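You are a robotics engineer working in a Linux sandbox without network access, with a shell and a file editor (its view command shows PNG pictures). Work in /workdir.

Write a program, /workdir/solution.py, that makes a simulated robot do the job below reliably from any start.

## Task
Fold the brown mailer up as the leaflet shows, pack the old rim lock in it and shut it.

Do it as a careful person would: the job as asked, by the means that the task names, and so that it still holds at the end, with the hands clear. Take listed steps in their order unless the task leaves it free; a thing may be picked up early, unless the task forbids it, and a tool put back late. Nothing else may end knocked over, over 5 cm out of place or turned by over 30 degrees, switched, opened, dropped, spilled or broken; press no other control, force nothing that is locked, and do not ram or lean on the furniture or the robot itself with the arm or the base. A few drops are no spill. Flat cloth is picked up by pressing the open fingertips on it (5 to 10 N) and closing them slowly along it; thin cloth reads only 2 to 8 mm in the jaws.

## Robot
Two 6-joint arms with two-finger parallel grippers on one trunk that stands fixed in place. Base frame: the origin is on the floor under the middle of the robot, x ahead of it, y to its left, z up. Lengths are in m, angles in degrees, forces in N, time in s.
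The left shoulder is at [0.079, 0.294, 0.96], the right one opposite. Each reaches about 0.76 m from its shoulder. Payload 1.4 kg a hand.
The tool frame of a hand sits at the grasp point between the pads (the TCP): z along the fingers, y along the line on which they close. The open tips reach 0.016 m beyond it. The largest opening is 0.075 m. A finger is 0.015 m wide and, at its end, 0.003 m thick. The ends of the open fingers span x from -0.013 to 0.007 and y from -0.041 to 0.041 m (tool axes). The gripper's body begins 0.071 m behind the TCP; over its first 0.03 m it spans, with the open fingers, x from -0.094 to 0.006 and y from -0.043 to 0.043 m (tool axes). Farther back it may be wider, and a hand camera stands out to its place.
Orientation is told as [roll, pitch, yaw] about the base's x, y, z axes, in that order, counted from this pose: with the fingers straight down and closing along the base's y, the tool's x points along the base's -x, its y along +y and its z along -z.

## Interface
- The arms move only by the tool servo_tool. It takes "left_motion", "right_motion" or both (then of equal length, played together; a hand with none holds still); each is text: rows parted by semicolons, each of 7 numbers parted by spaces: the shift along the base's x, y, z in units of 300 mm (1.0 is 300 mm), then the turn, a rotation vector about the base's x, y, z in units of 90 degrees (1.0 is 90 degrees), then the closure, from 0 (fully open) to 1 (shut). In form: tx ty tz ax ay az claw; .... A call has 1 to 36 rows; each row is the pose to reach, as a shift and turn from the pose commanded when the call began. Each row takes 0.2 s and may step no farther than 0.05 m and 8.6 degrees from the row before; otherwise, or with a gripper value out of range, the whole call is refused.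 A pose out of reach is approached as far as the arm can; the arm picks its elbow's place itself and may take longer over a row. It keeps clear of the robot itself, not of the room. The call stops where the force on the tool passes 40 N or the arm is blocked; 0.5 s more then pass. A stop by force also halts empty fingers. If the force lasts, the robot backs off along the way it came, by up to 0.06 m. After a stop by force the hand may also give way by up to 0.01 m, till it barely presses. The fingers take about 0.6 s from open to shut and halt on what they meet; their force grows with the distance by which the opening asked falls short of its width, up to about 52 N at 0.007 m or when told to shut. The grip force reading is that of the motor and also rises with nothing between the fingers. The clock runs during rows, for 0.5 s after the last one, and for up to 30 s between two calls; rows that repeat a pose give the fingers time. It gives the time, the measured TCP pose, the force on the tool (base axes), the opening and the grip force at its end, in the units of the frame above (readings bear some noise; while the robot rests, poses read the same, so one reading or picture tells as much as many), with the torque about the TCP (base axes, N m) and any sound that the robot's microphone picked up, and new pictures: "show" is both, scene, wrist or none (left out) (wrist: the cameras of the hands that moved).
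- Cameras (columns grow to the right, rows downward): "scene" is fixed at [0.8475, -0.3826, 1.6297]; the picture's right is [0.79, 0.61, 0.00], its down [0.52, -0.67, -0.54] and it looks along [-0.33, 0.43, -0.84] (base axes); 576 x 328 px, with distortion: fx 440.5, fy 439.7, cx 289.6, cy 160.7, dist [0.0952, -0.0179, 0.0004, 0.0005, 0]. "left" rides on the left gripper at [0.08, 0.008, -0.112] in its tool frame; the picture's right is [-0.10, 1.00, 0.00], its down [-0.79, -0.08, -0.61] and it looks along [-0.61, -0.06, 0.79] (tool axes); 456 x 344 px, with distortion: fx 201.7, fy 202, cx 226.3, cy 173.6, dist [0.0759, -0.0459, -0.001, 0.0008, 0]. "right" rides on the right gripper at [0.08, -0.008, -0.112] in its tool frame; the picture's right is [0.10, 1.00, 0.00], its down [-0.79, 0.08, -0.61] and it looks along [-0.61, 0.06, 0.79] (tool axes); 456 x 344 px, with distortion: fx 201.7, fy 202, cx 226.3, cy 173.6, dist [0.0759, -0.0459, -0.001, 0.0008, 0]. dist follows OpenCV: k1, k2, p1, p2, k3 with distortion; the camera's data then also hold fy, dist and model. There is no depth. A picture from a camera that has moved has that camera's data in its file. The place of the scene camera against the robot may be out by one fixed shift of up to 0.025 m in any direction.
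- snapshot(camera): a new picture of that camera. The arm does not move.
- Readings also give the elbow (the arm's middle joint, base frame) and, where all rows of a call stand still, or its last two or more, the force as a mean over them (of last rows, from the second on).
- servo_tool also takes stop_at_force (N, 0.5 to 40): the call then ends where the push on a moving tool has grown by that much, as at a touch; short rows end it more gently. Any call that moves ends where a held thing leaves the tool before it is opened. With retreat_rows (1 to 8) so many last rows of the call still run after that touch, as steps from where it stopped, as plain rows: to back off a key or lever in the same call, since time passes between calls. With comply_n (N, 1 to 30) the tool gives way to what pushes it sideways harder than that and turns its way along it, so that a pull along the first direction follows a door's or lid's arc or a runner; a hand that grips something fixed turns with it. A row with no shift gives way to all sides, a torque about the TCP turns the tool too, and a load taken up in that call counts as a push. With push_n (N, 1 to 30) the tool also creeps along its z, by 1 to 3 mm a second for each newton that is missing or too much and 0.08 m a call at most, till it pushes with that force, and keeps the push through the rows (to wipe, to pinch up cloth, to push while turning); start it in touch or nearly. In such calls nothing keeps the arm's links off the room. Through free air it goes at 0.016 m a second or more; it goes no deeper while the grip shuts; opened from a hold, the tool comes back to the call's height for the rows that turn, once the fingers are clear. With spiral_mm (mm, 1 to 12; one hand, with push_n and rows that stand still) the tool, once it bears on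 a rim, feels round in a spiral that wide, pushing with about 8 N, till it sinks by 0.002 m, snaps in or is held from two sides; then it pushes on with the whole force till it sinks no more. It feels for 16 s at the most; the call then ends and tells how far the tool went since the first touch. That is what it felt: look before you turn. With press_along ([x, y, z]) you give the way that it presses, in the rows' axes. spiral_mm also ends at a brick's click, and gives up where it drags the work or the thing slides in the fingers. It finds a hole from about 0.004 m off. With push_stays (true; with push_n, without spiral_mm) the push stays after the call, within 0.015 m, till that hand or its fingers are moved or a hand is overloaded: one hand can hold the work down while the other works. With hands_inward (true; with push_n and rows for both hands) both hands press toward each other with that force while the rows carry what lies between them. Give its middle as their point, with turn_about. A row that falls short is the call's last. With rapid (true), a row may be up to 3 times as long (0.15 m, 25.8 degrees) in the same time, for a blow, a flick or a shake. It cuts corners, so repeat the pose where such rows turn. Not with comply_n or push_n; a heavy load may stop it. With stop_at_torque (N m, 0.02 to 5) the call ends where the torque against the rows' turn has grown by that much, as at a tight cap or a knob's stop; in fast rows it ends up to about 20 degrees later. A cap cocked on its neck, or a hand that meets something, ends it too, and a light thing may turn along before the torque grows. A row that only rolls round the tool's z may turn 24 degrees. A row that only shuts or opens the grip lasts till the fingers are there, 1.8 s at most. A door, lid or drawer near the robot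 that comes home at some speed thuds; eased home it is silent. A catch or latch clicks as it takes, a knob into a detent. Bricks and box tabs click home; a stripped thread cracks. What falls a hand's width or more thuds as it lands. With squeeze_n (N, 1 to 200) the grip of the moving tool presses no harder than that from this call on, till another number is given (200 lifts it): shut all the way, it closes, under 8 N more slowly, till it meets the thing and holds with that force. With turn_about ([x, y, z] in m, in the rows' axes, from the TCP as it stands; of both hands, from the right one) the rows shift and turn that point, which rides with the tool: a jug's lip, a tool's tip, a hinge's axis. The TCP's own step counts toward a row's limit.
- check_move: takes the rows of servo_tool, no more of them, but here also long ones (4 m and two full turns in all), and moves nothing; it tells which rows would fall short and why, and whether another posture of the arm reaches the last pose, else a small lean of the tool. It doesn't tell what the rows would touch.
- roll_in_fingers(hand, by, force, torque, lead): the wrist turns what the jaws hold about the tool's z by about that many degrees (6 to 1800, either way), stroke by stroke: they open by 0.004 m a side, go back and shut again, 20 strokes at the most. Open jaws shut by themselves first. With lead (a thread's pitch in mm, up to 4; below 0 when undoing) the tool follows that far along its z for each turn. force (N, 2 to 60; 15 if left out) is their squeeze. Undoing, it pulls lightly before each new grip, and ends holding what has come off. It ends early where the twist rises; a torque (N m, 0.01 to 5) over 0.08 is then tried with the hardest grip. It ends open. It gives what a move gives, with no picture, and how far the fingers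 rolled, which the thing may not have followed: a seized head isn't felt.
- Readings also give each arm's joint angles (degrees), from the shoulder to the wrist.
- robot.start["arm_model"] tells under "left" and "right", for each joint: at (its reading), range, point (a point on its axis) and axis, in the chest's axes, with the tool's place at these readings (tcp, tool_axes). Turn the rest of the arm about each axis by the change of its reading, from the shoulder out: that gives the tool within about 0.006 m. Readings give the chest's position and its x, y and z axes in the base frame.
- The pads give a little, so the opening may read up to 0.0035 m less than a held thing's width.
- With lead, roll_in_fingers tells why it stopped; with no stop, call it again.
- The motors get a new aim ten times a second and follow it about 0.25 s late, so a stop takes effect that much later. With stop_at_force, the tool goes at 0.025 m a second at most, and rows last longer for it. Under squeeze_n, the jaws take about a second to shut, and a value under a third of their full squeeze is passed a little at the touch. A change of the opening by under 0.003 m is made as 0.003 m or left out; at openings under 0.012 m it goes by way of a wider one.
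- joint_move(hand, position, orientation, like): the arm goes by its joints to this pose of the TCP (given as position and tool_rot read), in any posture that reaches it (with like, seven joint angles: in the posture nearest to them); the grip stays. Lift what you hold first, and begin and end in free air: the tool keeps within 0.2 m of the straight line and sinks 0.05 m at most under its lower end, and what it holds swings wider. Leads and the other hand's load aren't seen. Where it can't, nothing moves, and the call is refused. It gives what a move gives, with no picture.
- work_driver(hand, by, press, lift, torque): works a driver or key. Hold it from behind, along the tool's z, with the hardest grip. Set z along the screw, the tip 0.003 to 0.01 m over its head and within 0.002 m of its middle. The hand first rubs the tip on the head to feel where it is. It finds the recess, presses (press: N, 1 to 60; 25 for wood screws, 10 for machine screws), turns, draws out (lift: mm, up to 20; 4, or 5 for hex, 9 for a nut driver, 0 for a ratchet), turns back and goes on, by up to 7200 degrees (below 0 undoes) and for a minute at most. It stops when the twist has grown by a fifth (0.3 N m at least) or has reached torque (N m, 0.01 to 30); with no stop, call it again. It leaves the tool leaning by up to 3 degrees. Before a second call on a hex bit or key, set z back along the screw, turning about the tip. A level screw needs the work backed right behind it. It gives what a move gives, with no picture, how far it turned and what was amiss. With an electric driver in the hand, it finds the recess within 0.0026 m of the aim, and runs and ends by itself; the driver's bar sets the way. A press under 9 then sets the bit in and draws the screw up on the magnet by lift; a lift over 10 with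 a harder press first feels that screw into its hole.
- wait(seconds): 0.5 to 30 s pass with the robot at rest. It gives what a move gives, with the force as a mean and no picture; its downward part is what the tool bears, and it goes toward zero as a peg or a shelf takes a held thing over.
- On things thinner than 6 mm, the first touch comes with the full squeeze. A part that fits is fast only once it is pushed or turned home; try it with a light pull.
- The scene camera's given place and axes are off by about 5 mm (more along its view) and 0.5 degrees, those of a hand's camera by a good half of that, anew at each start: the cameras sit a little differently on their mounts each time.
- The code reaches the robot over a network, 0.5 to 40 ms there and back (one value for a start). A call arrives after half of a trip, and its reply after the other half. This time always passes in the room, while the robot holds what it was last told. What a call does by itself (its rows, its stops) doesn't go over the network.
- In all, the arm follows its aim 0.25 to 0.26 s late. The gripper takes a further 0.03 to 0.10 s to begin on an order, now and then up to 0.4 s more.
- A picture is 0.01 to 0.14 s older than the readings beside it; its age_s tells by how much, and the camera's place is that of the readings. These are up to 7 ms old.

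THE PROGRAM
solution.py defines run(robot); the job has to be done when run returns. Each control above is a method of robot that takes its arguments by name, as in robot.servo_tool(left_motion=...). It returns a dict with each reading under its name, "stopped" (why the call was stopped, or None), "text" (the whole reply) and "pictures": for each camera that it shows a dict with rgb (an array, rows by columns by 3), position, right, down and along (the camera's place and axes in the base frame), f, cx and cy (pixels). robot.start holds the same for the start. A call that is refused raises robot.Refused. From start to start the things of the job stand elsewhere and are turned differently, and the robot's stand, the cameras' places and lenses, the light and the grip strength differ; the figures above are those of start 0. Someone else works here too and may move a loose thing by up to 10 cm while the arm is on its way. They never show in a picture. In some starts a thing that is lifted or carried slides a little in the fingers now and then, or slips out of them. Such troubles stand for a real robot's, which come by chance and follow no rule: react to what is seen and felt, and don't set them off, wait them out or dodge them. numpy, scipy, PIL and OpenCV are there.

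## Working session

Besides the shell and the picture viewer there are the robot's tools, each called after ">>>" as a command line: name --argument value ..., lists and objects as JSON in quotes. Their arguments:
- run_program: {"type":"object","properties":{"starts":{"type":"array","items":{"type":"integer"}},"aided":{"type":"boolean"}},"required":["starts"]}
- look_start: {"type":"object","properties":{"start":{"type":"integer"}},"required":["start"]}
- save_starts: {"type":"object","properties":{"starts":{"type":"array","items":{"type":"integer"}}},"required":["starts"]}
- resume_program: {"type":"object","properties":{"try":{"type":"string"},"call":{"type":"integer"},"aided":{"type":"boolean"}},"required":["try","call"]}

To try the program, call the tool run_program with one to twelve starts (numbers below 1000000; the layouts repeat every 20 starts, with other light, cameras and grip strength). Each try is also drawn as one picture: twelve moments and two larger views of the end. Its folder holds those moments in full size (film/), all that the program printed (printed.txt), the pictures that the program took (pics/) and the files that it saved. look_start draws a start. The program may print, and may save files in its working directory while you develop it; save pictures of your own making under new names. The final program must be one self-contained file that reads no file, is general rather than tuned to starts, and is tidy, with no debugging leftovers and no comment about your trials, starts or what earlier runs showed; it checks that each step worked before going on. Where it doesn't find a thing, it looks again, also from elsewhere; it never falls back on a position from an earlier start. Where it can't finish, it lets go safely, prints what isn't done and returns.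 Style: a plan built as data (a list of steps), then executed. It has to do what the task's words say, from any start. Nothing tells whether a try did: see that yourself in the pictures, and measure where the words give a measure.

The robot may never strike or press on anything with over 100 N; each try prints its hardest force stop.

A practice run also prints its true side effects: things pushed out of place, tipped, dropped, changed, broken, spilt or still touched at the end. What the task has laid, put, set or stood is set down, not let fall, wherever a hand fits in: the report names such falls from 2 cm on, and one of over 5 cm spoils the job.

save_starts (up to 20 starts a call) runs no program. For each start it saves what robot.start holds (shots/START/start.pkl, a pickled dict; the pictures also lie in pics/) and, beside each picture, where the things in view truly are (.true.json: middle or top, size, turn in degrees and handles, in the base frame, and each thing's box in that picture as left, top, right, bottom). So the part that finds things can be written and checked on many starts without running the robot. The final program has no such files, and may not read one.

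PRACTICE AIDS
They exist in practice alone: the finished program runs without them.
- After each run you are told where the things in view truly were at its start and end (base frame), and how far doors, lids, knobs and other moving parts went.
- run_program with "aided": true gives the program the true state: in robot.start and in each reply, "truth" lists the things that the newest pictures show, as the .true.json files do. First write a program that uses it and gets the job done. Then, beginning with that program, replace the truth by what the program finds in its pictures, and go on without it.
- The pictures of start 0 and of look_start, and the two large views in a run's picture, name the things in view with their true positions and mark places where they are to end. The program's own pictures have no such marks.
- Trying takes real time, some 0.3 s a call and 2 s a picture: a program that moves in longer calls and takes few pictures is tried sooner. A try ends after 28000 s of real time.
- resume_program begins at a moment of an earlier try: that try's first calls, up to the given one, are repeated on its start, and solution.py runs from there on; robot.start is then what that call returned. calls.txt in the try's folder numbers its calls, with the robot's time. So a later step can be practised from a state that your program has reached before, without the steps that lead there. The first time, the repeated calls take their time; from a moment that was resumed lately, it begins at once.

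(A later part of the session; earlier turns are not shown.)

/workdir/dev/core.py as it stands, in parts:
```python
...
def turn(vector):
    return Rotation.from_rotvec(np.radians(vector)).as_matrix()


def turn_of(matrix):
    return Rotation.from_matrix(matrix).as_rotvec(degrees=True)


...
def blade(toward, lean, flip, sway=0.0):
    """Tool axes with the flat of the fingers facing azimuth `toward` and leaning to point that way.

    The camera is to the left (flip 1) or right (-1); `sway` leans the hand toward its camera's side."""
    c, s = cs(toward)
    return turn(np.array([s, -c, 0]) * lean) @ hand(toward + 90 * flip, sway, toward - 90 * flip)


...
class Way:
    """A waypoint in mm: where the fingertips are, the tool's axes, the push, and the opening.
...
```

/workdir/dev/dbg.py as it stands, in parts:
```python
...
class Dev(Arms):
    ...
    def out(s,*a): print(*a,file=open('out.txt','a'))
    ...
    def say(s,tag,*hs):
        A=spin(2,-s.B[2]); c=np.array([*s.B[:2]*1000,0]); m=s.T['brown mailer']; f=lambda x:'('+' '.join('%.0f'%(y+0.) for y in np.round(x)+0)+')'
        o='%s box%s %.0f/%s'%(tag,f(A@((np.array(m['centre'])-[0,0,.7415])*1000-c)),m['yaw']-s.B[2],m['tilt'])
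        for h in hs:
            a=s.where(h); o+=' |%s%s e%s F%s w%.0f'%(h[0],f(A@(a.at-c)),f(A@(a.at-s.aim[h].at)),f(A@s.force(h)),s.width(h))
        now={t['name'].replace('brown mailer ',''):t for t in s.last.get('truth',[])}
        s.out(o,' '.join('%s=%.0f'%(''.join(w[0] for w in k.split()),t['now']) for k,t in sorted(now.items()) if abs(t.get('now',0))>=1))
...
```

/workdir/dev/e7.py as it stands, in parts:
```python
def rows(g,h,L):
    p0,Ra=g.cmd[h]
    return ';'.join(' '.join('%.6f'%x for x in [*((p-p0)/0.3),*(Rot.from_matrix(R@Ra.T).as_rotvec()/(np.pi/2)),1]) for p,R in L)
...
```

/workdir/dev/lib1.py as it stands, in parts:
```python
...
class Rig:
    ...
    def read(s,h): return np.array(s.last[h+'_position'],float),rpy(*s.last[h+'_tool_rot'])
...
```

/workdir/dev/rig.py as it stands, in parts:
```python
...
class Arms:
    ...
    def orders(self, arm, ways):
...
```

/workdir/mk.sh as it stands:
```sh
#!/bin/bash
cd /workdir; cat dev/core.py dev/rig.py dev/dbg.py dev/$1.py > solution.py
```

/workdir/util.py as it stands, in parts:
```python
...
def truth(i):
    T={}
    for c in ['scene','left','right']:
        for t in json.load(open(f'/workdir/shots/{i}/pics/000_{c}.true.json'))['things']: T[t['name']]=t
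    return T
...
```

```bash
cd /workdir; cat dev/rig.py; cat dev/dbg.py; cat mock.py; cat show.py
```

```text
class Trouble(Exception):
    pass


class Arms:
    """Moves the hands along waypoints, making up for the joints' offsets, friction and softness."""

    def __init__(self, robot):
        self.robot, self.last = robot, robot.start
        self.offset = {arm: np.zeros(6) for arm in SIDE}
        self.heading = {arm: np.zeros(6) for arm in SIDE}
        self.command = {arm: self.reading(arm) for arm in SIDE}
        self.aim = {arm: self.where(arm, Way((0, 0, 0), DOWN, gap=OPEN)) for arm in SIDE}

    def reading(self, arm):
        axes = Rotation.from_euler('xyz', self.last[arm + '_tool_rot'], degrees=True).as_matrix() @ DOWN
        return np.array(self.last[arm + '_position'], float), axes

    def pose(self, arm):
        return forward(arm, inverse(arm, *self.reading(arm))[0] + self.offset[arm])[:2]

    def where(self, arm, like=None):
        like = like or self.aim[arm]
        tcp, axes = self.pose(arm)
        point = tcp + axes @ (TIP + [0, like.finger * like.gap / 2000, 0])
        return like.but(at=(point - [0, 0, TABLE]) * 1000, axes=axes, push=(0, 0, 0))

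    def width(self, arm):
        return 1000 * self.last[arm + '_width']

    def force(self, arm):
        q = inverse(arm, *self.reading(arm))[0]
        lag = inverse(arm, *self.command[arm])[0] - q - STICTION * self.heading[arm]
        _, _, origins, axes = forward(arm, q + self.offset[arm])
        arms = np.cross(axes, self.where(arm).point - origins) / (np.radians(STICTION) * STIFFNESS)[:, None]
        return np.linalg.lstsq(arms, lag / STICTION, rcond=None)[0]

    def go(self, paths, step=30.0, swing=7.0, dwell=0, **options):
        """Both hands run through their waypoints together, at most `step` mm and `swing` degrees a row."""
        paths = {arm: [self.aim[arm]] + ([ways] if isinstance(ways, Way) else list(ways))
                 for arm, ways in paths.items()}
        rows = {arm: [] for arm in paths}
        for k in range(max(map(len, paths.values())) - 1):
            legs = {arm: (ways[min(k, len(ways) - 1)], ways[min(k + 1, len(ways) - 1)]) for arm, ways in paths.items()}
            count = max(math.ceil(max(1000 * np.linalg.norm(b.tcp - a.tcp) / step,
                                      np.linalg.norm(turn_of(b.axes @ a.axes.T)) / swing, 0.2)
                                  + np.linalg.norm(b.push - a.push) / 4 - 0.1) for a, b in legs.values())
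            for arm, (a, b) in legs.items():
                rows[arm] += [a.toward(b, (i + 1) / count) for i in range(count)]
        self.check(rows)
        orders = {arm: self.orders(arm, ways + ways[-1:] * dwell) for arm, ways in rows.items()}
        for first in range(0, len(next(iter(orders.values()))), 36):
            self.send({arm: some[first:first + 36] for arm, some in orders.items()}, options)
        self.aim.update({arm: ways[-1] for arm, ways in rows.items()})

    def swing(self, arm, start, end):
        """Waypoints on the straight line to `end`, with the wrist turning as its joints allow."""
        a, b = (inverse(arm, way.tcp, way.axes)[0] for way in (start, end))
        return [start.toward(end, t).but(axes=forward(arm, a + (b - a) * t)[1]) for t in (0.25, 0.5, 0.75)] + [end]

    def check(self, rows):
        pass

    def orders(self, arm, ways):
        before = inverse(arm, self.aim[arm].tcp, self.aim[arm].axes)[0]
        orders = []
        for way in ways:
            q = inverse(arm, way.tcp, way.axes)[0]
            self.heading[arm] = np.clip(self.heading[arm] + (q - before) / 0.2, -1, 1)
            before = q
            q = q - self.offset[arm] + STICTION * self.heading[arm] + deflection(arm, q, way.point, way.push)
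            orders.append((*forward(arm, q)[:2], float(np.clip(1 - way.gap / OPEN, 0, 1))))
        return orders

    def send(self, orders, options):
        motions = {}
        for arm, some in orders.items():
            tcp, axes = self.command[arm]
            motions[arm + '_motion'] = ';'.join(
                ' '.join('%.6f' % x for x in (*(p - tcp) / 0.3, *turn_of(m @ axes.T) / 90, claw)) for p, m, claw in some)
        self.last = self.robot.servo_tool(**motions, **options)
        self.command.update({arm: some[-1][:2] for arm, some in orders.items()})
        short = [key + ' ' + str(text) for key, text in self.last.items() if 'out of reach' in key]
        if self.last['stopped'] or short:
            raise Trouble(self.last['stopped'] or short[0])


DQ={'left':np.array([-0.15,-0.07,0.31,0.34,1.18,-2.29]),'right':np.array([0.45,-0.09,0.5,-0.48,1.61,-2.25])}
class Dev(Arms):
    def __init__(s,robot,state=None):
        Arms.__init__(s,robot); s.log=[]; s.n=0; s.T={}; s.offset=DQ; s.aim={h:s.where(h) for h in SIDE}; s.mock=type(robot).__name__=='Mock'
        if state:
            d=pickle.load(open(state,'rb')); d['aim']={h:Way(**a) for h,a in d['aim'].items()}; d.pop('mock'); s.__dict__.update(d)
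        s.note(s.last); s.see()
    def mark(s,name):
        d={k:v for k,v in s.__dict__.items() if k not in('robot','log')}; d['aim']={h:a.__dict__ for h,a in s.aim.items()}
        pickle.dump(d,open(name+'.pkl','wb')); s.out('MARK',name,'call',s.n)
    def out(s,*a): print(*a,file=open('out.txt','a'))
    def note(s,r):
        for t in r.get('truth',[]): s.T[t['name'].replace('brown mailer ','')]=t
    def send(s,o,k):
        s.n+=1
        try: Arms.send(s,o,k)
        finally: s.note(s.last)
        for l in s.last['text'].split('\n'):
            if 'sound' in l or 'click' in l or 'hear' in l: s.out('  SOUND',l)
    def check(s,rows):
        n=len(next(iter(rows.values()))); W={h:rows.get(h,[s.aim[h]]*n) for h in SIDE}
        cl=apart(*[(np.array([a.tcp for a in W[h]]),np.array([a.axes for a in W[h]])) for h in SIDE]).min()
        if cl<0: s.out('  CLOSE %.0f'%cl)
        for h in rows:
            m=[room(h,[a],(0,0,0))[0] for a in rows[h]]; a=rows[h][int(np.argmin(m))]
            if min(m)<-10: raise Trouble('REACH %s %.0f at %s q %s'%(h,min(m),a.at.round(),inverse(h,a.tcp,a.axes)[0].round()))
    def snap(s,cam,tag=''):
        r=s.robot.snapshot(camera=cam); s.n+=1; s.note(r); s.log.append((tag,cam,r,s.last)); return r
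    def dump(s): pickle.dump(s.log,open('log.pkl','wb'))
    def see(s): m=s.T['brown mailer']; s.B=np.array([*m['centre'][:2],m['yaw']]); return s.B
    def pretend(s,pose):
        if s.mock:
            for t in s.robot.cur['truth']+[s.T['brown mailer']]:
                if t['name']=='brown mailer': t.update(centre=[*pose[:2],.741],yaw=pose[2])
        s.see()
    def do(s,paths,**k): s.go({h:[a.on(s.B) for a in ([w] if isinstance(w,Way) else w)] for h,w in paths.items()},**k)
    def say(s,tag,*hs):
        A=spin(2,-s.B[2]); c=np.array([*s.B[:2]*1000,0]); m=s.T['brown mailer']; f=lambda x:'('+' '.join('%.0f'%(y+0.) for y in np.round(x)+0)+')'
        o='%s box%s %.0f/%s'%(tag,f(A@((np.array(m['centre'])-[0,0,.7415])*1000-c)),m['yaw']-s.B[2],m['tilt'])
        for h in hs:
            a=s.where(h); o+=' |%s%s e%s F%s w%.0f'%(h[0],f(A@(a.at-c)),f(A@(a.at-s.aim[h].at)),f(A@s.force(h)),s.width(h))
        now={t['name'].replace('brown mailer ',''):t for t in s.last.get('truth',[])}
        s.out(o,' '.join('%s=%.0f'%(''.join(w[0] for w in k.split()),t['now']) for k,t in sorted(now.items()) if abs(t.get('now',0))>=1))
    def park(s,*hs): s.go({h:s.swing(h,s.aim[h],Way((300,360*SIDE[h],230),DOWN,gap=s.aim[h].gap)) for h in hs})
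    def to(s,paths,**k):
        P={h:[a.on(s.B) for a in ([w] if isinstance(w,Way) else w)] for h,w in paths.items()}
        s.go({h:s.swing(h,s.aim[h],w[0])+w[1:] for h,w in P.items()},**k)
    def up(s,h,z=90): a=s.aim[h].slack(); s.go({h:[a,a.by(0,0,z)]})
    def best(s,h,make,*opts):
        m,k,o=max((min(room(h,make(*o),s.B)[0],30)-k*.2,k,o) for k,o in enumerate(itertools.product(*opts))); s.out('plan',h,round(m),o,np.round([room(h,[a],s.B)[0] for a in make(*o)]).astype(int) if m<10 else ''); return make(*o)
    def holder(s,h,spots,work,f=18,leans=(0,15,30,40),towards=range(0,360,30),cams=range(0,360,30),gap=0):
        ws=(np.array([a.tcp for a in work]),np.array([a.axes for a in work])); best=(-999,)
        for (u,v),tl,to,cam in itertools.product(spots,leans,towards,cams):
            if tl==0 and to: continue
            a=Way((u,v,3),hand(cam,tl,to),(0,0,-f),gap)
            if gap and abs(a.axes[2,1])>.01: continue
            low=(balls(HULL,a.tcp,a.axes)[2:,2]-HULL[2:,3]*[1,1,1,.6,1,1,1,1]).min()-TABLE
            m=min(apart((a.tcp,a.axes),ws).min(),low*2000,30)-tl*.2
            if m>best[0]: best=max(best,(min(m,room(h,[a,a.slack(),a.slack().by(0,0,80)],s.B)[0]-tl*.2),u,v,cam,tl,to))
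        s.out('holder',h,np.round(best)); a=Way((*best[1:3],3),hand(*best[3:]),gap=gap)
        s.to({h:[a.by(0,0,90),a.by(0,0,12)]}); s.do({h:[a,a.but(push=(0,0,-f))]},step=8)
    def drag(s,poses,pts,f=7):
        B=s.see(); poses=[B]+[np.array(p) for p in poses]; A={}
        for h in SIDE:
            c=[Way((*pts[h],3),hand(cam,tl,to),(0,0,-f)) for tl in(0,15,30) for to in range(0,360 if tl else 1,30) for cam in range(0,360,30)]
            m=[min(room(h,[a,a.slack().by(0,0,80)],poses).min(),25)-k*.005 for k,a in enumerate(c)]; A[h]=c[np.argmax(m)]; s.out('plan drag',h,round(max(m)))
        s.to({h:[a.slack().by(0,0,90),a.slack().by(0,0,12)] for h,a in A.items()}); s.do({h:[a.slack(),a] for h,a in A.items()},step=8)
        err={h:(s.where(h).at-s.aim[h].at)*[1,1,0] for h in SIDE}
        for p in poses[1:]:
            T={h:A[h].on(p).by(*err[h]) for h in SIDE}; F={h:unit(T[h].at-s.aim[h].at)*f*.4+[0,0,-f] for h in SIDE}
            s.go({h:[s.aim[h].but(push=F[h]),T[h].but(push=F[h])] for h in SIDE},step=12); s.B=p; s.say('drag',*SIDE)
        for k in range(2):
            s.go({h:s.aim[h].but(push=s.aim[h].push+(T[h].at-s.where(h).at)*[.2,.2,0]) for h in SIDE}); s.say('drag',*SIDE)
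        s.go({h:[s.where(h),s.where(h).by(0,0,20),s.where(h).by(0,0,90)] for h in SIDE},step=20); s.say('dragged'); s.pretend(p)
import sys,os,pickle,json,numpy as np,importlib.util
from scipy.spatial.transform import Rotation as Rot
from util import truth,start
R0=np.diag([-1.,1.,-1.])
class Mock:
    class Refused(Exception): pass
    def __init__(s,i,st=None):
        s.start=st or start(i); s.start.setdefault('truth',list(truth(i).values())); s.cur=dict(s.start)
    def servo_tool(s,**k):
        r=dict(s.cur); r['stopped']=None; r['text']=''
        for h in('left','right'):
            if h+'_motion' in k:
                A=np.array([[float(x) for x in row.split()] for row in k[h+'_motion'].split(';')]); assert len(A)<=36
                D=np.vstack([np.zeros(7),A]); assert np.linalg.norm(np.diff(D[:,:3],axis=0),axis=1).max()*.3<=.05
                Q=Rot.from_rotvec(D[:,3:6]*np.pi/2); assert np.degrees((Q[1:]*Q[:-1].inv()).magnitude()).max()<=8.6
                r[h+'_position']=np.array(r[h+'_position'])+A[-1,:3]*.3; r[h+'_tool_rot']=(Q[-1]*Rot.from_euler('xyz',r[h+'_tool_rot'],degrees=True)).as_euler('xyz',degrees=True); r[h+'_width']=max(.075*(1-A[-1,6]),.0); n=len(A)
        r['time']+=n*.2+.5; s.cur=r; return r
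    def snapshot(s,camera): return s.cur
    def wait(s,seconds): return s.cur
os.makedirs('/tmp/mock',exist_ok=True)
sp=importlib.util.spec_from_file_location('sol','/workdir/solution.py'); m=importlib.util.module_from_spec(sp); sp.loader.exec_module(m)
rob=Mock(int(sys.argv[1]))
if len(sys.argv)>2: rob=Mock(int(sys.argv[1]),pickle.load(open(sys.argv[2],'rb'))['last'])
os.chdir('/tmp/mock'); open('out.txt','w'); m.run(rob)
print(''.join(l for l in open('out.txt') if any(w in l for w in('REACH','CLOSE','holder','plan'))) or 'dry run ok', 't=%.0f'%rob.cur['time'])
import sys,glob
from util import *
d=sorted(glob.glob('runs/*'))[-1] if len(sys.argv)<2 or sys.argv[1]=='-' else glob.glob('runs/%s*'%sys.argv[1])[0]
print(d); print(open(d+'/out.txt').read())
L=[x for x in pickle.load(open(d+'/log.pkl','rb')) if x[0]!='move']
ims=[]
for t,c,r,l in L:
    im=r['pictures'][c]['rgb']; im=np.clip((im/255.)**0.8*255,0,255).astype(np.uint8)
    if c=='scene': im=im[:,60:516].copy()
    cv2.putText(im,'%s %.0f'%(t,l['time']),(3,14),0,0.5,(0,255,255),1); ims.append(im)
if ims: save('v/a.png',grid(ims[-16:],4 if len(ims)>6 else 3))
```

```bash
cd /workdir; cat dev/e12.py; echo ------; cat dev/e13.py
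```

```text
def front(g,h='right'):
    U=40
    def make(flip,sway):
        R=blade(90,45,flip,sway); L=[Way((U,-118,30),R),Way((U,-114,-18),R),Way((U,-88,-20),R)]
        for a in (10,25,40):
            c,s=cs(a); L.append(Way((U,-49.5-47.5*c+13,47.5*s-18),R,(0,4*s,4*c)))
        for a in (60,80,100,120,140,160,172):
            c,s=cs(a); L.append(Way((U,-49.5-35*c-4*s,35*s-4*c+1.5),R,(0,5.5*s,5.5*c)))
        return L
    L=g.best(h,make,(1,-1),(10,25,-10,-25,35,-35,45))
    o=OTHER[h]; g.holder(o,[(U-10,16)],L,25); H=g.aim[o]; A=spin(2,g.B[2])
    g.to({h:L[:3]}); g.say('under',*SIDE)
    for a in L[3:]:
        g.go({h:a.on(g.B),o:H.but(push=H.push-A@a.push*[.6,.6,0])},step=10); g.say('f',h)
    g.do({h:a.but(push=(0,0,-12),at=(U,-15,6))},dwell=3); g.say('flat',h); g.snap('scene','flat')
    g.do({h:[L[k].slack().by(*unit(L[k].push)*-8) for k in(-2,-4,-6)]+[L[0].but(at=(U,-100,70))]},step=20); g.say('rest',h)
def run(robot):
    g=Dev(robot,'/workdir/runs/031_start3/m1.pkl')
    try:
        front(g); g.up('left'); g.park(*SIDE); g.snap('scene'); g.mark('m2')
    except Trouble as e: g.out(e)
    finally: g.dump()
------
def pinch(g,h,u,angle,sways=(0,15,-15,30,-30)):
    c,s=cs(angle)
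    def make(flip,sway):
        a=Way((u,-49.5-16*c,1.5+16*s),blade(90,90-angle,flip,sway),gap=36); return [a.by(0,-70*c,70*s),a]
    L=g.best(h,make,(1,-1),sways); g.to({h:L},step=20); g.do({h:L[1].but(gap=0)},squeeze_n=25,dwell=3); g.say('pinch',h); return L[1].but(gap=0)
def back(g,h='left'):
    o=OTHER[h]; U=20
    def make(flip,sway):
        R=blade(270,45,flip,sway); L=[Way((U,256,70),R),Way((U,250,6),R),Way((U,216,6),R)]
        for a in (15,30,45):
            c,s=cs(a); L.append(Way((U,49.5+185*c-16,185*s-18),R,(0,-s,c)))
        for a,r in ((62,160),(80,140),(98,105),(114,75),(128,52),(138,43)):
            c,s=cs(a); f=200/r; L.append(Way((U,49.5+r*c+4*s,r*s-4*c+1.5),R,(0,-f*s,f*c)))
        L.append(Way((U,17,30),R,(0,-6,-15)))
        return L
    L=g.best(h,make,(1,-1),(0,15,-15,30,-30))
    a=pinch(g,o,35,80); g.do({o:a.about((0,-49.5,1.5),(13,0,0)).by(0,0,2)}); g.say('tilt',o); g.out(g.T['tuck flap']['centre'])
    g.to({h:L[:3]},step=20); g.say('under',h); g.snap('scene','under')
    g.do({o:[a.about((0,-49.5,1.5),(6,0,0))]}); b=a.but(gap=30); g.do({o:b.about((0,-49.5,1.5),(6,0,0))},dwell=2,squeeze_n=200); g.do({o:b.by(0,-15,75)}); g.say('free')
    H=g.best(o,lambda flip,sway:[Way((102,-12,3),blade(180,48,flip,sway),(0,0,-20))],(1,-1),(22,))[0]
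    g.to({o:[H.slack().by(0,0,85),H.slack().by(0,0,22)]}); g.do({o:[H.slack(),H]},step=8); g.say('hold',o,h); g.mark('m3')
    for a in L[3:]:
        g.do({h:a,o:H.but(push=H.push-a.push*[.6,.6,0])},step=15); g.say('b',h)
    g.snap('scene','flat')
    g.do({h:[L[-3].slack().by(0,6,6),Way((U,60,62),a.axes),Way((U,110,80),a.axes),Way((U,130,200),a.axes)],o:H},step=20); g.say('rest',h); g.up(o)
def run(robot):
    g=Dev(robot,'/workdir/runs/032_start3/m2.pkl')
    try:
        back(g); g.park(*SIDE); g.snap('scene'); g.mark('m4')
    except Trouble as e: g.out(e)
    finally: g.dump()
```

```bash
cd /workdir; python3 - <<'E'
s=open('dev/rig.py').read()
s=s.replace("""        orders = {arm: self.orders(arm, ways + ways[-1:] * dwell) for arm, ways in rows.items()}
""","""        orders = self.split({arm: self.orders(arm, ways + ways[-1:] * dwell) for arm, ways in rows.items()})
""")
s=s.replace("""    def send(self, orders, options):
""","""    def split(self, orders):
        \"\"\"Halves the rows that step farther than a row may.\"\"\"
        done = {arm: [(*self.command[arm], None)] for arm in orders}
        for row in zip(*orders.values()):
            legs = [(done[arm][-1], order) for arm, order in zip(orders, row)]
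            count = 1 + int(max(max(np.linalg.norm(b[0] - a[0]) / 0.049, np.linalg.norm(turn_of(b[1] @ a[1].T)) / 8.4)
                                for a, b in legs))
            for arm, (a, b) in zip(orders, legs):
                done[arm] += [(a[0] + (b[0] - a[0]) * t, turn(turn_of(b[1] @ a[1].T) * t) @ a[1], b[2])
                              for t in np.arange(1, count + 1) / count]
        return {arm: some[1:] for arm, some in done.items()}

    def send(self, orders, options):
""")
open('dev/rig.py','w').write(s)
E
./mk.sh e13; python3 mock.py 3 runs/032_start3/m2.pkl
```

```text
plan left 12 (-1, 30) 
plan right 30 (1, 0) 
plan right 30 (1, 22) 
 t=99
```

>>> resume_program --try "032_start3" --call 29 --aided true

```text
start 3: the program ran to its end; ended at 102 s after 25 calls; force stops 0; side effects: lock mailer right side is still touched; picture: runs/033_start3/film.png
truly, at the start (base frame, m): brown mailer middle [0.392, -0.008, 0.741], turned -16.0 degrees; old rim lock middle [0.588, -0.172, 0.75], turned 35.0 degrees; brown mailer inside top [0.393, -0.004, 0.743], turned -16.0 degrees; brown mailer front wall middle [0.373, -0.078, 0.741], turned to 0.0 degrees (shut 90.0, open 0.0); brown mailer left back ear middle [0.31, 0.09, 0.741], turned to 0.0 degrees (shut 90.0, open 0.0); brown mailer left inner wall middle [0.232, 0.037, 0.741], turned to 0.0 degrees (shut 90.0, open 0.0); brown mailer left wall top middle [0.258, 0.03, 0.741], turned to -0.0 degrees (shut 90.0, open 0.0); brown mailer left outer wall middle [0.284, 0.023, 0.741], turned to -0.0 degrees (shut 90.0, open 0.0); brown mailer left front ear middle [0.271, -0.048, 0.741], turned to -0.0 degrees (shut 90.0, open 0.0); brown mailer right front ear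 middle [0.475, -0.106, 0.741], turned to -0.0 degrees (shut 90.0, open 0.0); brown mailer left lid wing middle [0.341, 0.159, 0.741], turned to 0.0 degrees (shut 90.0, open 0.0); brown mailer back wall middle [0.412, 0.063, 0.741], turned to -0.0 degrees (shut 90.0, open 0.0); brown mailer lid middle [0.432, 0.132, 0.741], turned to -0.0 degrees (shut 90.0, open 0.0); brown mailer right outer wall middle [0.501, -0.038, 0.741], turned to -0.0 degrees (shut 90.0, open 0.0); brown mailer right wall top middle [0.527, -0.045, 0.741], turned to 0.0 degrees (shut 90.0, open 0.0); brown mailer tuck flap middle [0.45, 0.198, 0.741], turned to -0.0 degrees (shut 90.0, open 0.0)
truly, at the end (base frame, m): brown mailer middle [0.259, -0.295, 0.894], turned -64.0 degrees; old rim lock middle [0.588, -0.172, 0.75], turned 35.0 degrees; brown mailer inside top [0.263, -0.295, 0.893], turned -64.0 degrees; brown mailer right outer wall middle [0.291, -0.362, 0.979], turned to -2.8 degrees (shut 90.0, open 0.0); brown mailer right wall top middle [0.299, -0.379, 0.999], turned to 0.1 degrees (shut 90.0, open 0.0); brown mailer right inner wall middle [0.306, -0.396, 1.018], turned to 0.1 degrees (shut 90.0, open 0.0); brown mailer right front ear middle [0.253, -0.328, 1.011], turned to -2.4 degrees (shut 90.0, open 0.0); brown mailer right back ear middle [0.35, -0.374, 0.938], turned to 0.3 degrees (shut 90.0, open 0.0); brown mailer front wall middle [0.223, -0.265, 0.932], turned to 75.9 degrees (shut 90.0, open 0.0); brown mailer back wall middle [0.321, -0.312, 0.858], turned to 0.1 degrees (shut 90.0, open 0.0); brown mailer right lid wing middle [0.409, -0.383, 0.892], turned to 0.2 degrees (shut 90.0, open 0.0); brown mailer lid middle [0.381, -0.328, 0.822], turned to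 0.3 degrees (shut 90.0, open 0.0); brown mailer left outer wall middle [0.226, -0.229, 0.809], turned to 0.0 degrees (shut 90.0, open 0.0); brown mailer left front ear middle [0.19, -0.203, 0.852], turned to -6.3 degrees (shut 90.0, open 0.0); brown mailer left back ear middle [0.288, -0.249, 0.778], turned to 0.1 degrees (shut 90.0, open 0.0); brown mailer tuck flap middle [0.438, -0.343, 0.788], turned to 0.0 degrees (shut 90.0, open 0.0)
truly, parts that move: brown mailer front wall turns from 90 (shut) to 0 (open) degrees: 0 at the start, 0 to 143 on the way, 75.9 at the end; brown mailer left back ear turns from 90 (shut) to 0 (open) degrees: 0 at the start, 0 to 0.1 on the way, 0.1 at the end; brown mailer left inner wall turns from 90 (shut) to 0 (open) degrees: 0 at the start, 0 to 0 on the way, 0 at the end; brown mailer left wall top turns from 90 (shut) to 0 (open) degrees: -0 at the start, -0 to -0 on the way, -0 at the end; brown mailer left outer wall turns from 90 (shut) to 0 (open) degrees: -0 at the start, -0 to -0 on the way, 0 at the end; brown mailer left front ear turns from 90 (shut) to 0 (open) degrees: -0 at the start, -19.2 to 0.1 on the way, -6.3 at the end; brown mailer right front ear turns from 90 (shut) to 0 (open) degrees: -0 at the start, -15.5 to 7.5 on the way, -2.4 at the end; brown mailer left lid wing turns from 90 (shut) to 0 (open) degrees: 0 at the start, 0 to 0 on the way, 0 at the end
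```

```bash
cd /workdir; python3 show.py
```

```text
runs/033_start3
plan left 12 (-1, 30) 
plan right 30 (1, 0) 
pinch box(1 1 0) 0/0 |r(33 -53 16) e(-2 -1 -1) F(1 0 1) w2 fw=80 lfe=-6 rfe=-2
tilt box(1 1 1) 0/1 |r(35 -57 18) e(0 -2 0) F(0 0 0) w2 fw=67 lfe=-6 rfe=-2
[0.493, 0.081, 0.742]
under box(-2 -6 0) 0/0 |l(22 233 5) e(2 17 -1) F(0 -3 -1) w0 fw=68 lfe=-6 rfe=-2
free box(-1 -16 0) -1/0 fw=76 lfe=-6 rfe=-2
plan right 30 (1, 22) 
hold box(-1 -17 0) -1/0 |r(107 -12 -2) e(5 0 -5) F(-1 0 -20) w0 |l(22 222 5) e(2 6 -1) F(0 -1 1) w0 fw=76 rfe=-2
MARK m3 call 39
b box(-1 -17 0) -1/0 |l(19 210 30) e(-1 -3 0) F(0 0 2) w0 fw=76 rfe=-2
b box(-1 -17 0) -1/0 |l(17 189 75) e(-3 -5 0) F(0 0 1) w0 fw=76 rfe=-2
b box(-1 -17 0) -1/0 |l(21 159 115) e(1 -5 2) F(0 0 0) w0 fw=76 rfe=-2
b box(-1 -17 0) -1/0 |l(18 120 144) e(-2 -8 3) F(-1 1 1) w0 fw=76 rfe=-2
b box(-1 -17 0) -1/0 |l(17 71 139) e(-3 -7 1) F(0 0 0) w0 fw=76 rfe=-2
b box(-1 -17 0) -1/0 |l(15 30 105) e(-5 -8 -1) F(0 0 0) w0 fw=76 lfe=-6 rfe=-2
b box(-1 -17 0) -1/0 |l(12 13 68) e(-8 -10 -3) F(0 0 -1) w0 fw=76 lfe=-6 rfe=-2
b box(-1 -17 0) -1/0 |l(6 8 34) e(-14 -13 -11) F(0 0 0) w0 fw=76 lfe=-6 rfe=-2
b box(-1 -17 0) -1/0 |l(3 8 18) e(-17 -13 -15) F(-1 0 0) w0 fw=76 lfe=-6 rfe=-2
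b box(-1 -17 -1) -1/0 |l(-4 6 4) e(-24 -11 -26) F(-2 -2 -9) w0 fw=76 lfe=-6 rfe=-2
rest box(-1 -17 0) -1/0 |l(20 129 198) e(0 -1 -2) F(0 0 0) w0 fw=76 lfe=-6 rfe=-2
MARK m4 call 54
```

View /workdir/runs/033_start3/film.png

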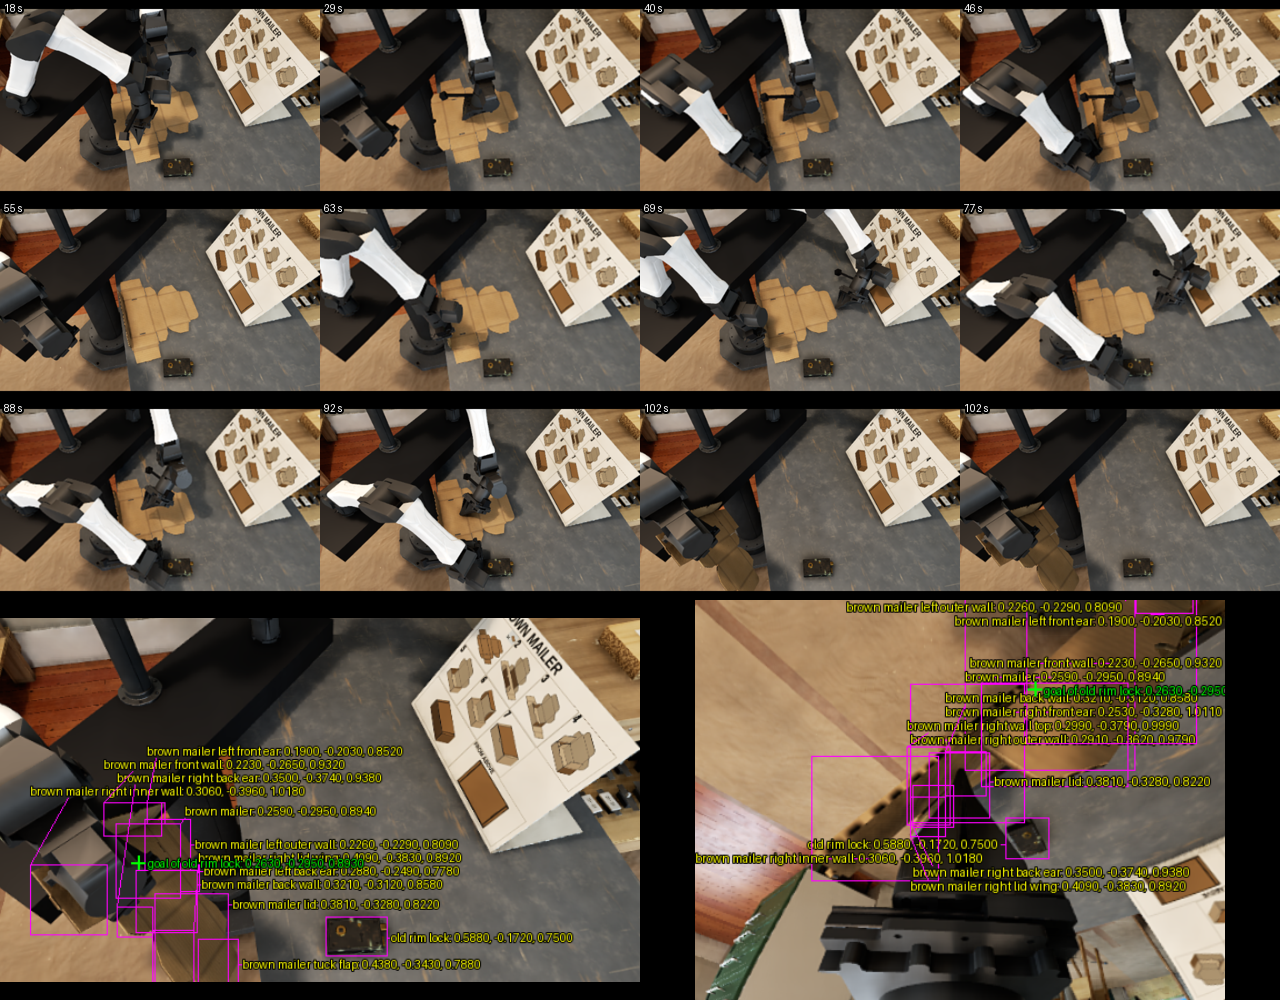

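```bash
cd /workdir; python3 - <<'E'
s=open('dev/e13.py').read()
s=s.replace("U=20","U=50").replace("(13,0,0)","(22,0,0)").replace("(6,0,0)","(10,0,0)")
s=s.replace("Way((102,-12,3),blade(180,48,flip,sway),(0,0,-20))],(1,-1),(22,))","Way((58,-22,3),blade(180,48,flip,sway),(0,0,-16))],(1,-1),(22,))")
s=s.replace("g.say('tilt',o); g.out(g.T['tuck flap']['centre'])","g.say('tilt',o); g.out(g.T['tuck flap']['centre'])")
open('dev/e13.py','w').write(s)
E
./mk.sh e13; python3 mock.py 3 runs/032_start3/m2.pkl
```

```text
plan left -32 (-1, 30) [-30 -17  27  32  50  72  98 116 122 126 127 126  95]
plan right 30 (1, 0) 
REACH right -29 at [ 334. -142.   17.] q [ 13.  20. 150. -17.  73.  60.]
 t=61
```

>>> resume_program --try "032_start3" --call 29 --aided true

```text
start 3: the program ran to its end; ended at 63 s after 2 calls; force stops 0; side effects: lock mailer front is still touched; picture: runs/034_start3/film.png
truly, at the start (base frame, m): brown mailer middle [0.392, -0.008, 0.741], turned -16.0 degrees; old rim lock middle [0.588, -0.172, 0.75], turned 35.0 degrees; brown mailer inside top [0.393, -0.004, 0.743], turned -16.0 degrees; brown mailer front wall middle [0.373, -0.078, 0.741], turned to 0.0 degrees (shut 90.0, open 0.0); brown mailer left back ear middle [0.31, 0.09, 0.741], turned to 0.0 degrees (shut 90.0, open 0.0); brown mailer left inner wall middle [0.232, 0.037, 0.741], turned to 0.0 degrees (shut 90.0, open 0.0); brown mailer left wall top middle [0.258, 0.03, 0.741], turned to -0.0 degrees (shut 90.0, open 0.0); brown mailer left outer wall middle [0.284, 0.023, 0.741], turned to -0.0 degrees (shut 90.0, open 0.0); brown mailer left front ear middle [0.271, -0.048, 0.741], turned to -0.0 degrees (shut 90.0, open 0.0); brown mailer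 right front ear middle [0.475, -0.106, 0.741], turned to -0.0 degrees (shut 90.0, open 0.0); brown mailer left lid wing middle [0.341, 0.159, 0.741], turned to 0.0 degrees (shut 90.0, open 0.0); brown mailer back wall middle [0.412, 0.063, 0.741], turned to -0.0 degrees (shut 90.0, open 0.0); brown mailer lid middle [0.432, 0.132, 0.741], turned to -0.0 degrees (shut 90.0, open 0.0); brown mailer right outer wall middle [0.501, -0.038, 0.741], turned to -0.0 degrees (shut 90.0, open 0.0); brown mailer right wall top middle [0.527, -0.045, 0.741], turned to 0.0 degrees (shut 90.0, open 0.0); brown mailer tuck flap middle [0.45, 0.198, 0.741], turned to -0.0 degrees (shut 90.0, open 0.0)
truly, at the end (base frame, m): brown mailer middle [0.349, -0.076, 0.742], turned -43.0 degrees; old rim lock middle [0.588, -0.172, 0.75], turned 35.0 degrees; brown mailer inside top [0.352, -0.073, 0.743], turned -43.0 degrees; brown mailer front wall middle [0.312, -0.115, 0.765], turned to 80.0 degrees (shut 90.0, open 0.0); brown mailer right front ear middle [0.389, -0.188, 0.764], turned to -2.4 degrees (shut 90.0, open 0.0); brown mailer right outer wall middle [0.431, -0.153, 0.742], turned to 0.1 degrees (shut 90.0, open 0.0); brown mailer right wall top middle [0.451, -0.171, 0.742], turned to -0.1 degrees (shut 90.0, open 0.0); brown mailer back wall middle [0.399, -0.022, 0.742], turned to 0.0 degrees (shut 90.0, open 0.0); brown mailer left front ear middle [0.234, -0.044, 0.764], turned to -6.3 degrees (shut 90.0, open 0.0); brown mailer right inner wall middle [0.47, -0.19, 0.742], turned to 0.1 degrees (shut 90.0, open 0.0); brown mailer right back ear middle [0.476, -0.096, 0.742], turned to 0.1 degrees (shut 90.0, open 0.0); brown mailer left outer wall middle [0.267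, 0.001, 0.742], turned to 0.0 degrees (shut 90.0, open 0.0); brown mailer left wall top middle [0.247, 0.02, 0.742], turned to 0.0 degrees (shut 90.0, open 0.0); brown mailer left back ear middle [0.321, 0.05, 0.742], turned to 0.1 degrees (shut 90.0, open 0.0); brown mailer lid middle [0.449, 0.03, 0.742], turned to -0.0 degrees (shut 90.0, open 0.0); brown mailer left inner wall middle [0.228, 0.038, 0.742], turned to 0.0 degrees (shut 90.0, open 0.0)
truly, parts that move: brown mailer front wall turns from 90 (shut) to 0 (open) degrees: 0 at the start, 0 to 80.5 on the way, 80 at the end; brown mailer left back ear turns from 90 (shut) to 0 (open) degrees: 0 at the start, 0 to 0.1 on the way, 0.1 at the end; brown mailer left inner wall turns from 90 (shut) to 0 (open) degrees: 0 at the start, 0 to 0 on the way, 0 at the end; brown mailer left wall top turns from 90 (shut) to 0 (open) degrees: -0 at the start, -0 to -0 on the way, 0 at the end; brown mailer left outer wall turns from 90 (shut) to 0 (open) degrees: -0 at the start, -0 to -0 on the way, 0 at the end; brown mailer left front ear turns from 90 (shut) to 0 (open) degrees: -0 at the start, -6.3 to -0 on the way, -6.3 at the end; brown mailer right front ear turns from 90 (shut) to 0 (open) degrees: -0 at the start, -2.4 to -0 on the way, -2.4 at the end; brown mailer left lid wing turns from 90 (shut) to 0 (open) degrees: 0 at the start, 0 to 0 on the way, 0 at the end
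```

```bash
cd /workdir; python3 show.py
```

```text
runs/034_start3
plan left -32 (-1, 30) [-30 -17  27  32  50  72  98 116 122 126 127 126  95]
plan right 30 (1, 0) 
pinch box(1 1 0) 0/0 |r(33 -53 16) e(-2 -1 -1) F(1 0 1) w2 fw=80 lfe=-6 rfe=-2
REACH right -29 at [ 334. -142.   17.] q [ 13.  20. 150. -17.  73.  60.]
```

```bash
cd /workdir; python3 - <<'E'
from util import *
for i in (3,1):
    for k,t in truth(i).items():
        if 'mailer' not in k or k=='brown mailer': print(i,k,{a:b for a,b in t.items() if a not in('name','box')})
E
cat util.py | head -40; grep -n "def run" -A12 dev/e11.py
```

```text
3 brown mailer {'centre': [0.392, -0.008, 0.741], 'size': [0.176, 0.099, 0.003], 'yaw': -16.0, 'tilt': 0, 'foot_top_z': [0.74, 0.743]}
3 old rim lock {'centre': [0.588, -0.172, 0.75], 'size': [0.105, 0.056, 0.02], 'yaw': 35.0, 'tilt': 0, 'foot_top_z': [0.74, 0.76]}
1 brown mailer {'centre': [0.336, 0.317, 0.741], 'size': [0.176, 0.099, 0.003], 'yaw': -9.0, 'tilt': 0, 'foot_top_z': [0.74, 0.743]}
1 old rim lock {'centre': [0.599, 0.351, 0.75], 'size': [0.105, 0.056, 0.02], 'yaw': -3.0, 'tilt': 0, 'foot_top_z': [0.74, 0.76]}
import numpy as np, cv2, pickle, json
def project(cam,P):
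    P=np.asarray(P,float); d=P-np.asarray(cam['position'])
    x=d@np.asarray(cam['right']); y=d@np.asarray(cam['down']); z=d@np.asarray(cam['along'])
    zz=np.where(z>1e-4,z,np.nan); x=x/zz;y=y/zz
    k1,k2,p1,p2,k3=cam['dist']; r2=x*x+y*y; r2c=np.minimum(r2,2.2)
    g=1+k1*r2c+k2*r2c**2+k3*r2c**3
    xd=x*g+2*p1*x*y+p2*(r2+2*x*x); yd=y*g+p1*(r2+2*y*y)+2*p2*x*y
    return np.stack([cam['f']*xd+cam['cx'],cam['fy']*yd+cam['cy']],-1)
def top(cam,x0,x1,y0,y1,res,z=0.741):
    xs=np.arange(x1,x0,-res); ys=np.arange(y1,y0,-res)
    X,Y=np.meshgrid(xs,ys,indexing='ij'); uv=project(cam,np.stack([X,Y,np.full_like(X,z)],-1))
    uv=np.nan_to_num(uv,nan=-10).astype(np.float32)
    return cv2.remap(cam['rgb'],uv[...,0],uv[...,1],cv2.INTER_LINEAR)
def truth(i):
    T={}
    for c in ['scene','left','right']:
        for t in json.load(open(f'/workdir/shots/{i}/pics/000_{c}.true.json'))['things']: T[t['name']]=t
    return T
def start(i): return pickle.load(open(f'/workdir/shots/{i}/start.pkl','rb'))
def save(p,im): cv2.imwrite(p,np.ascontiguousarray(im[...,::-1]) if im.ndim==3 else im)
def grid(ims,n):
    h=max(i.shape[0] for i in ims); w=max(i.shape[1] for i in ims)
    M=np.zeros((h*((len(ims)+n-1)//n),w*n,3),np.uint8)
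    for k,i in enumerate(ims):
        if i.ndim==2: i=np.dstack([i]*3)
        M[k//n*h:k//n*h+i.shape[0],k%n*w:k%n*w+i.shape[1]]=i
    return M
def boxtop(cam,c,yaw,u0=-0.22,u1=0.22,v0=-0.13,v1=0.26,res=0.0005,z=0.743):
    a=np.radians(yaw); U,V=np.meshgrid(np.arange(u0,u1,res),np.arange(v1,v0,-res))
    P=np.stack([c[0]+U*np.cos(a)-V*np.sin(a),c[1]+U*np.sin(a)+V*np.cos(a),np.full_like(U,z)],-1)
    uv=np.nan_to_num(project(cam,P),nan=-10).astype(np.float32)
    return cv2.remap(cam['rgb'],uv[...,0],uv[...,1],cv2.INTER_CUBIC)
15:def run(robot):
16-    g=Rig(robot)
17-    try:
18-        g.go(right=g.park('right'))
19-        for a in (('left',(-116,158),180,39,90,['left lid wing'],8,16),('left',(-131,66),180,47,90,['left back ear'],6,14)):
20-            bite(g,*a)
21-        g.go(left=g.park('left'))
22-        bite(g,'right',(131,-66),0,47,-90,['right front ear'],10,14)
23-        g.slide('right',-0.05,0)
24-        bite(g,'right',(190,-25),0,47,-90,['right inner wall','right wall top'],8,16)
25-    except RuntimeError as e: g.out(e)
26-    finally: g.dump()
```

```bash
cd /workdir; cat t10.py; python3 t10.py; ls -t v | head -3
```

```text
from t3 import *
out=pickle.load(open('cal3.pkl','rb')); res=0.0012; st=[]
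for h,l,cam,p,R,Hh in out:
    im=top(setpose(cam,p,R),0.1,0.85,-0.4,0.5,res,0.74).astype(np.float32); im[im.max(-1)<45]=np.nan; st.append(im)
im=np.nan_to_num(np.nanmedian(np.array(st),0)); im=np.clip(im*1.3,0,255).astype(np.uint8)
f=lambda x,y:(int((0.5-y)/res),int((0.85-x)/res))
for x in np.arange(0.1,0.85,0.1):
    for y in np.arange(-0.4,0.5,0.1): cv2.circle(im,f(x,y),2,(0,255,0),-1); cv2.putText(im,'%.0f,%.0f'%(x*10,y*10),f(x,y),0,0.35,(0,255,0))
save('v/a.png',im)
a.png
b.png
m1.png/workdir/t10.py:5: RuntimeWarning: All-NaN slice encountered
  im=np.nan_to_num(np.nanmedian(np.array(st),0)); im=np.clip(im*1.3,0,255).astype(np.uint8)
```

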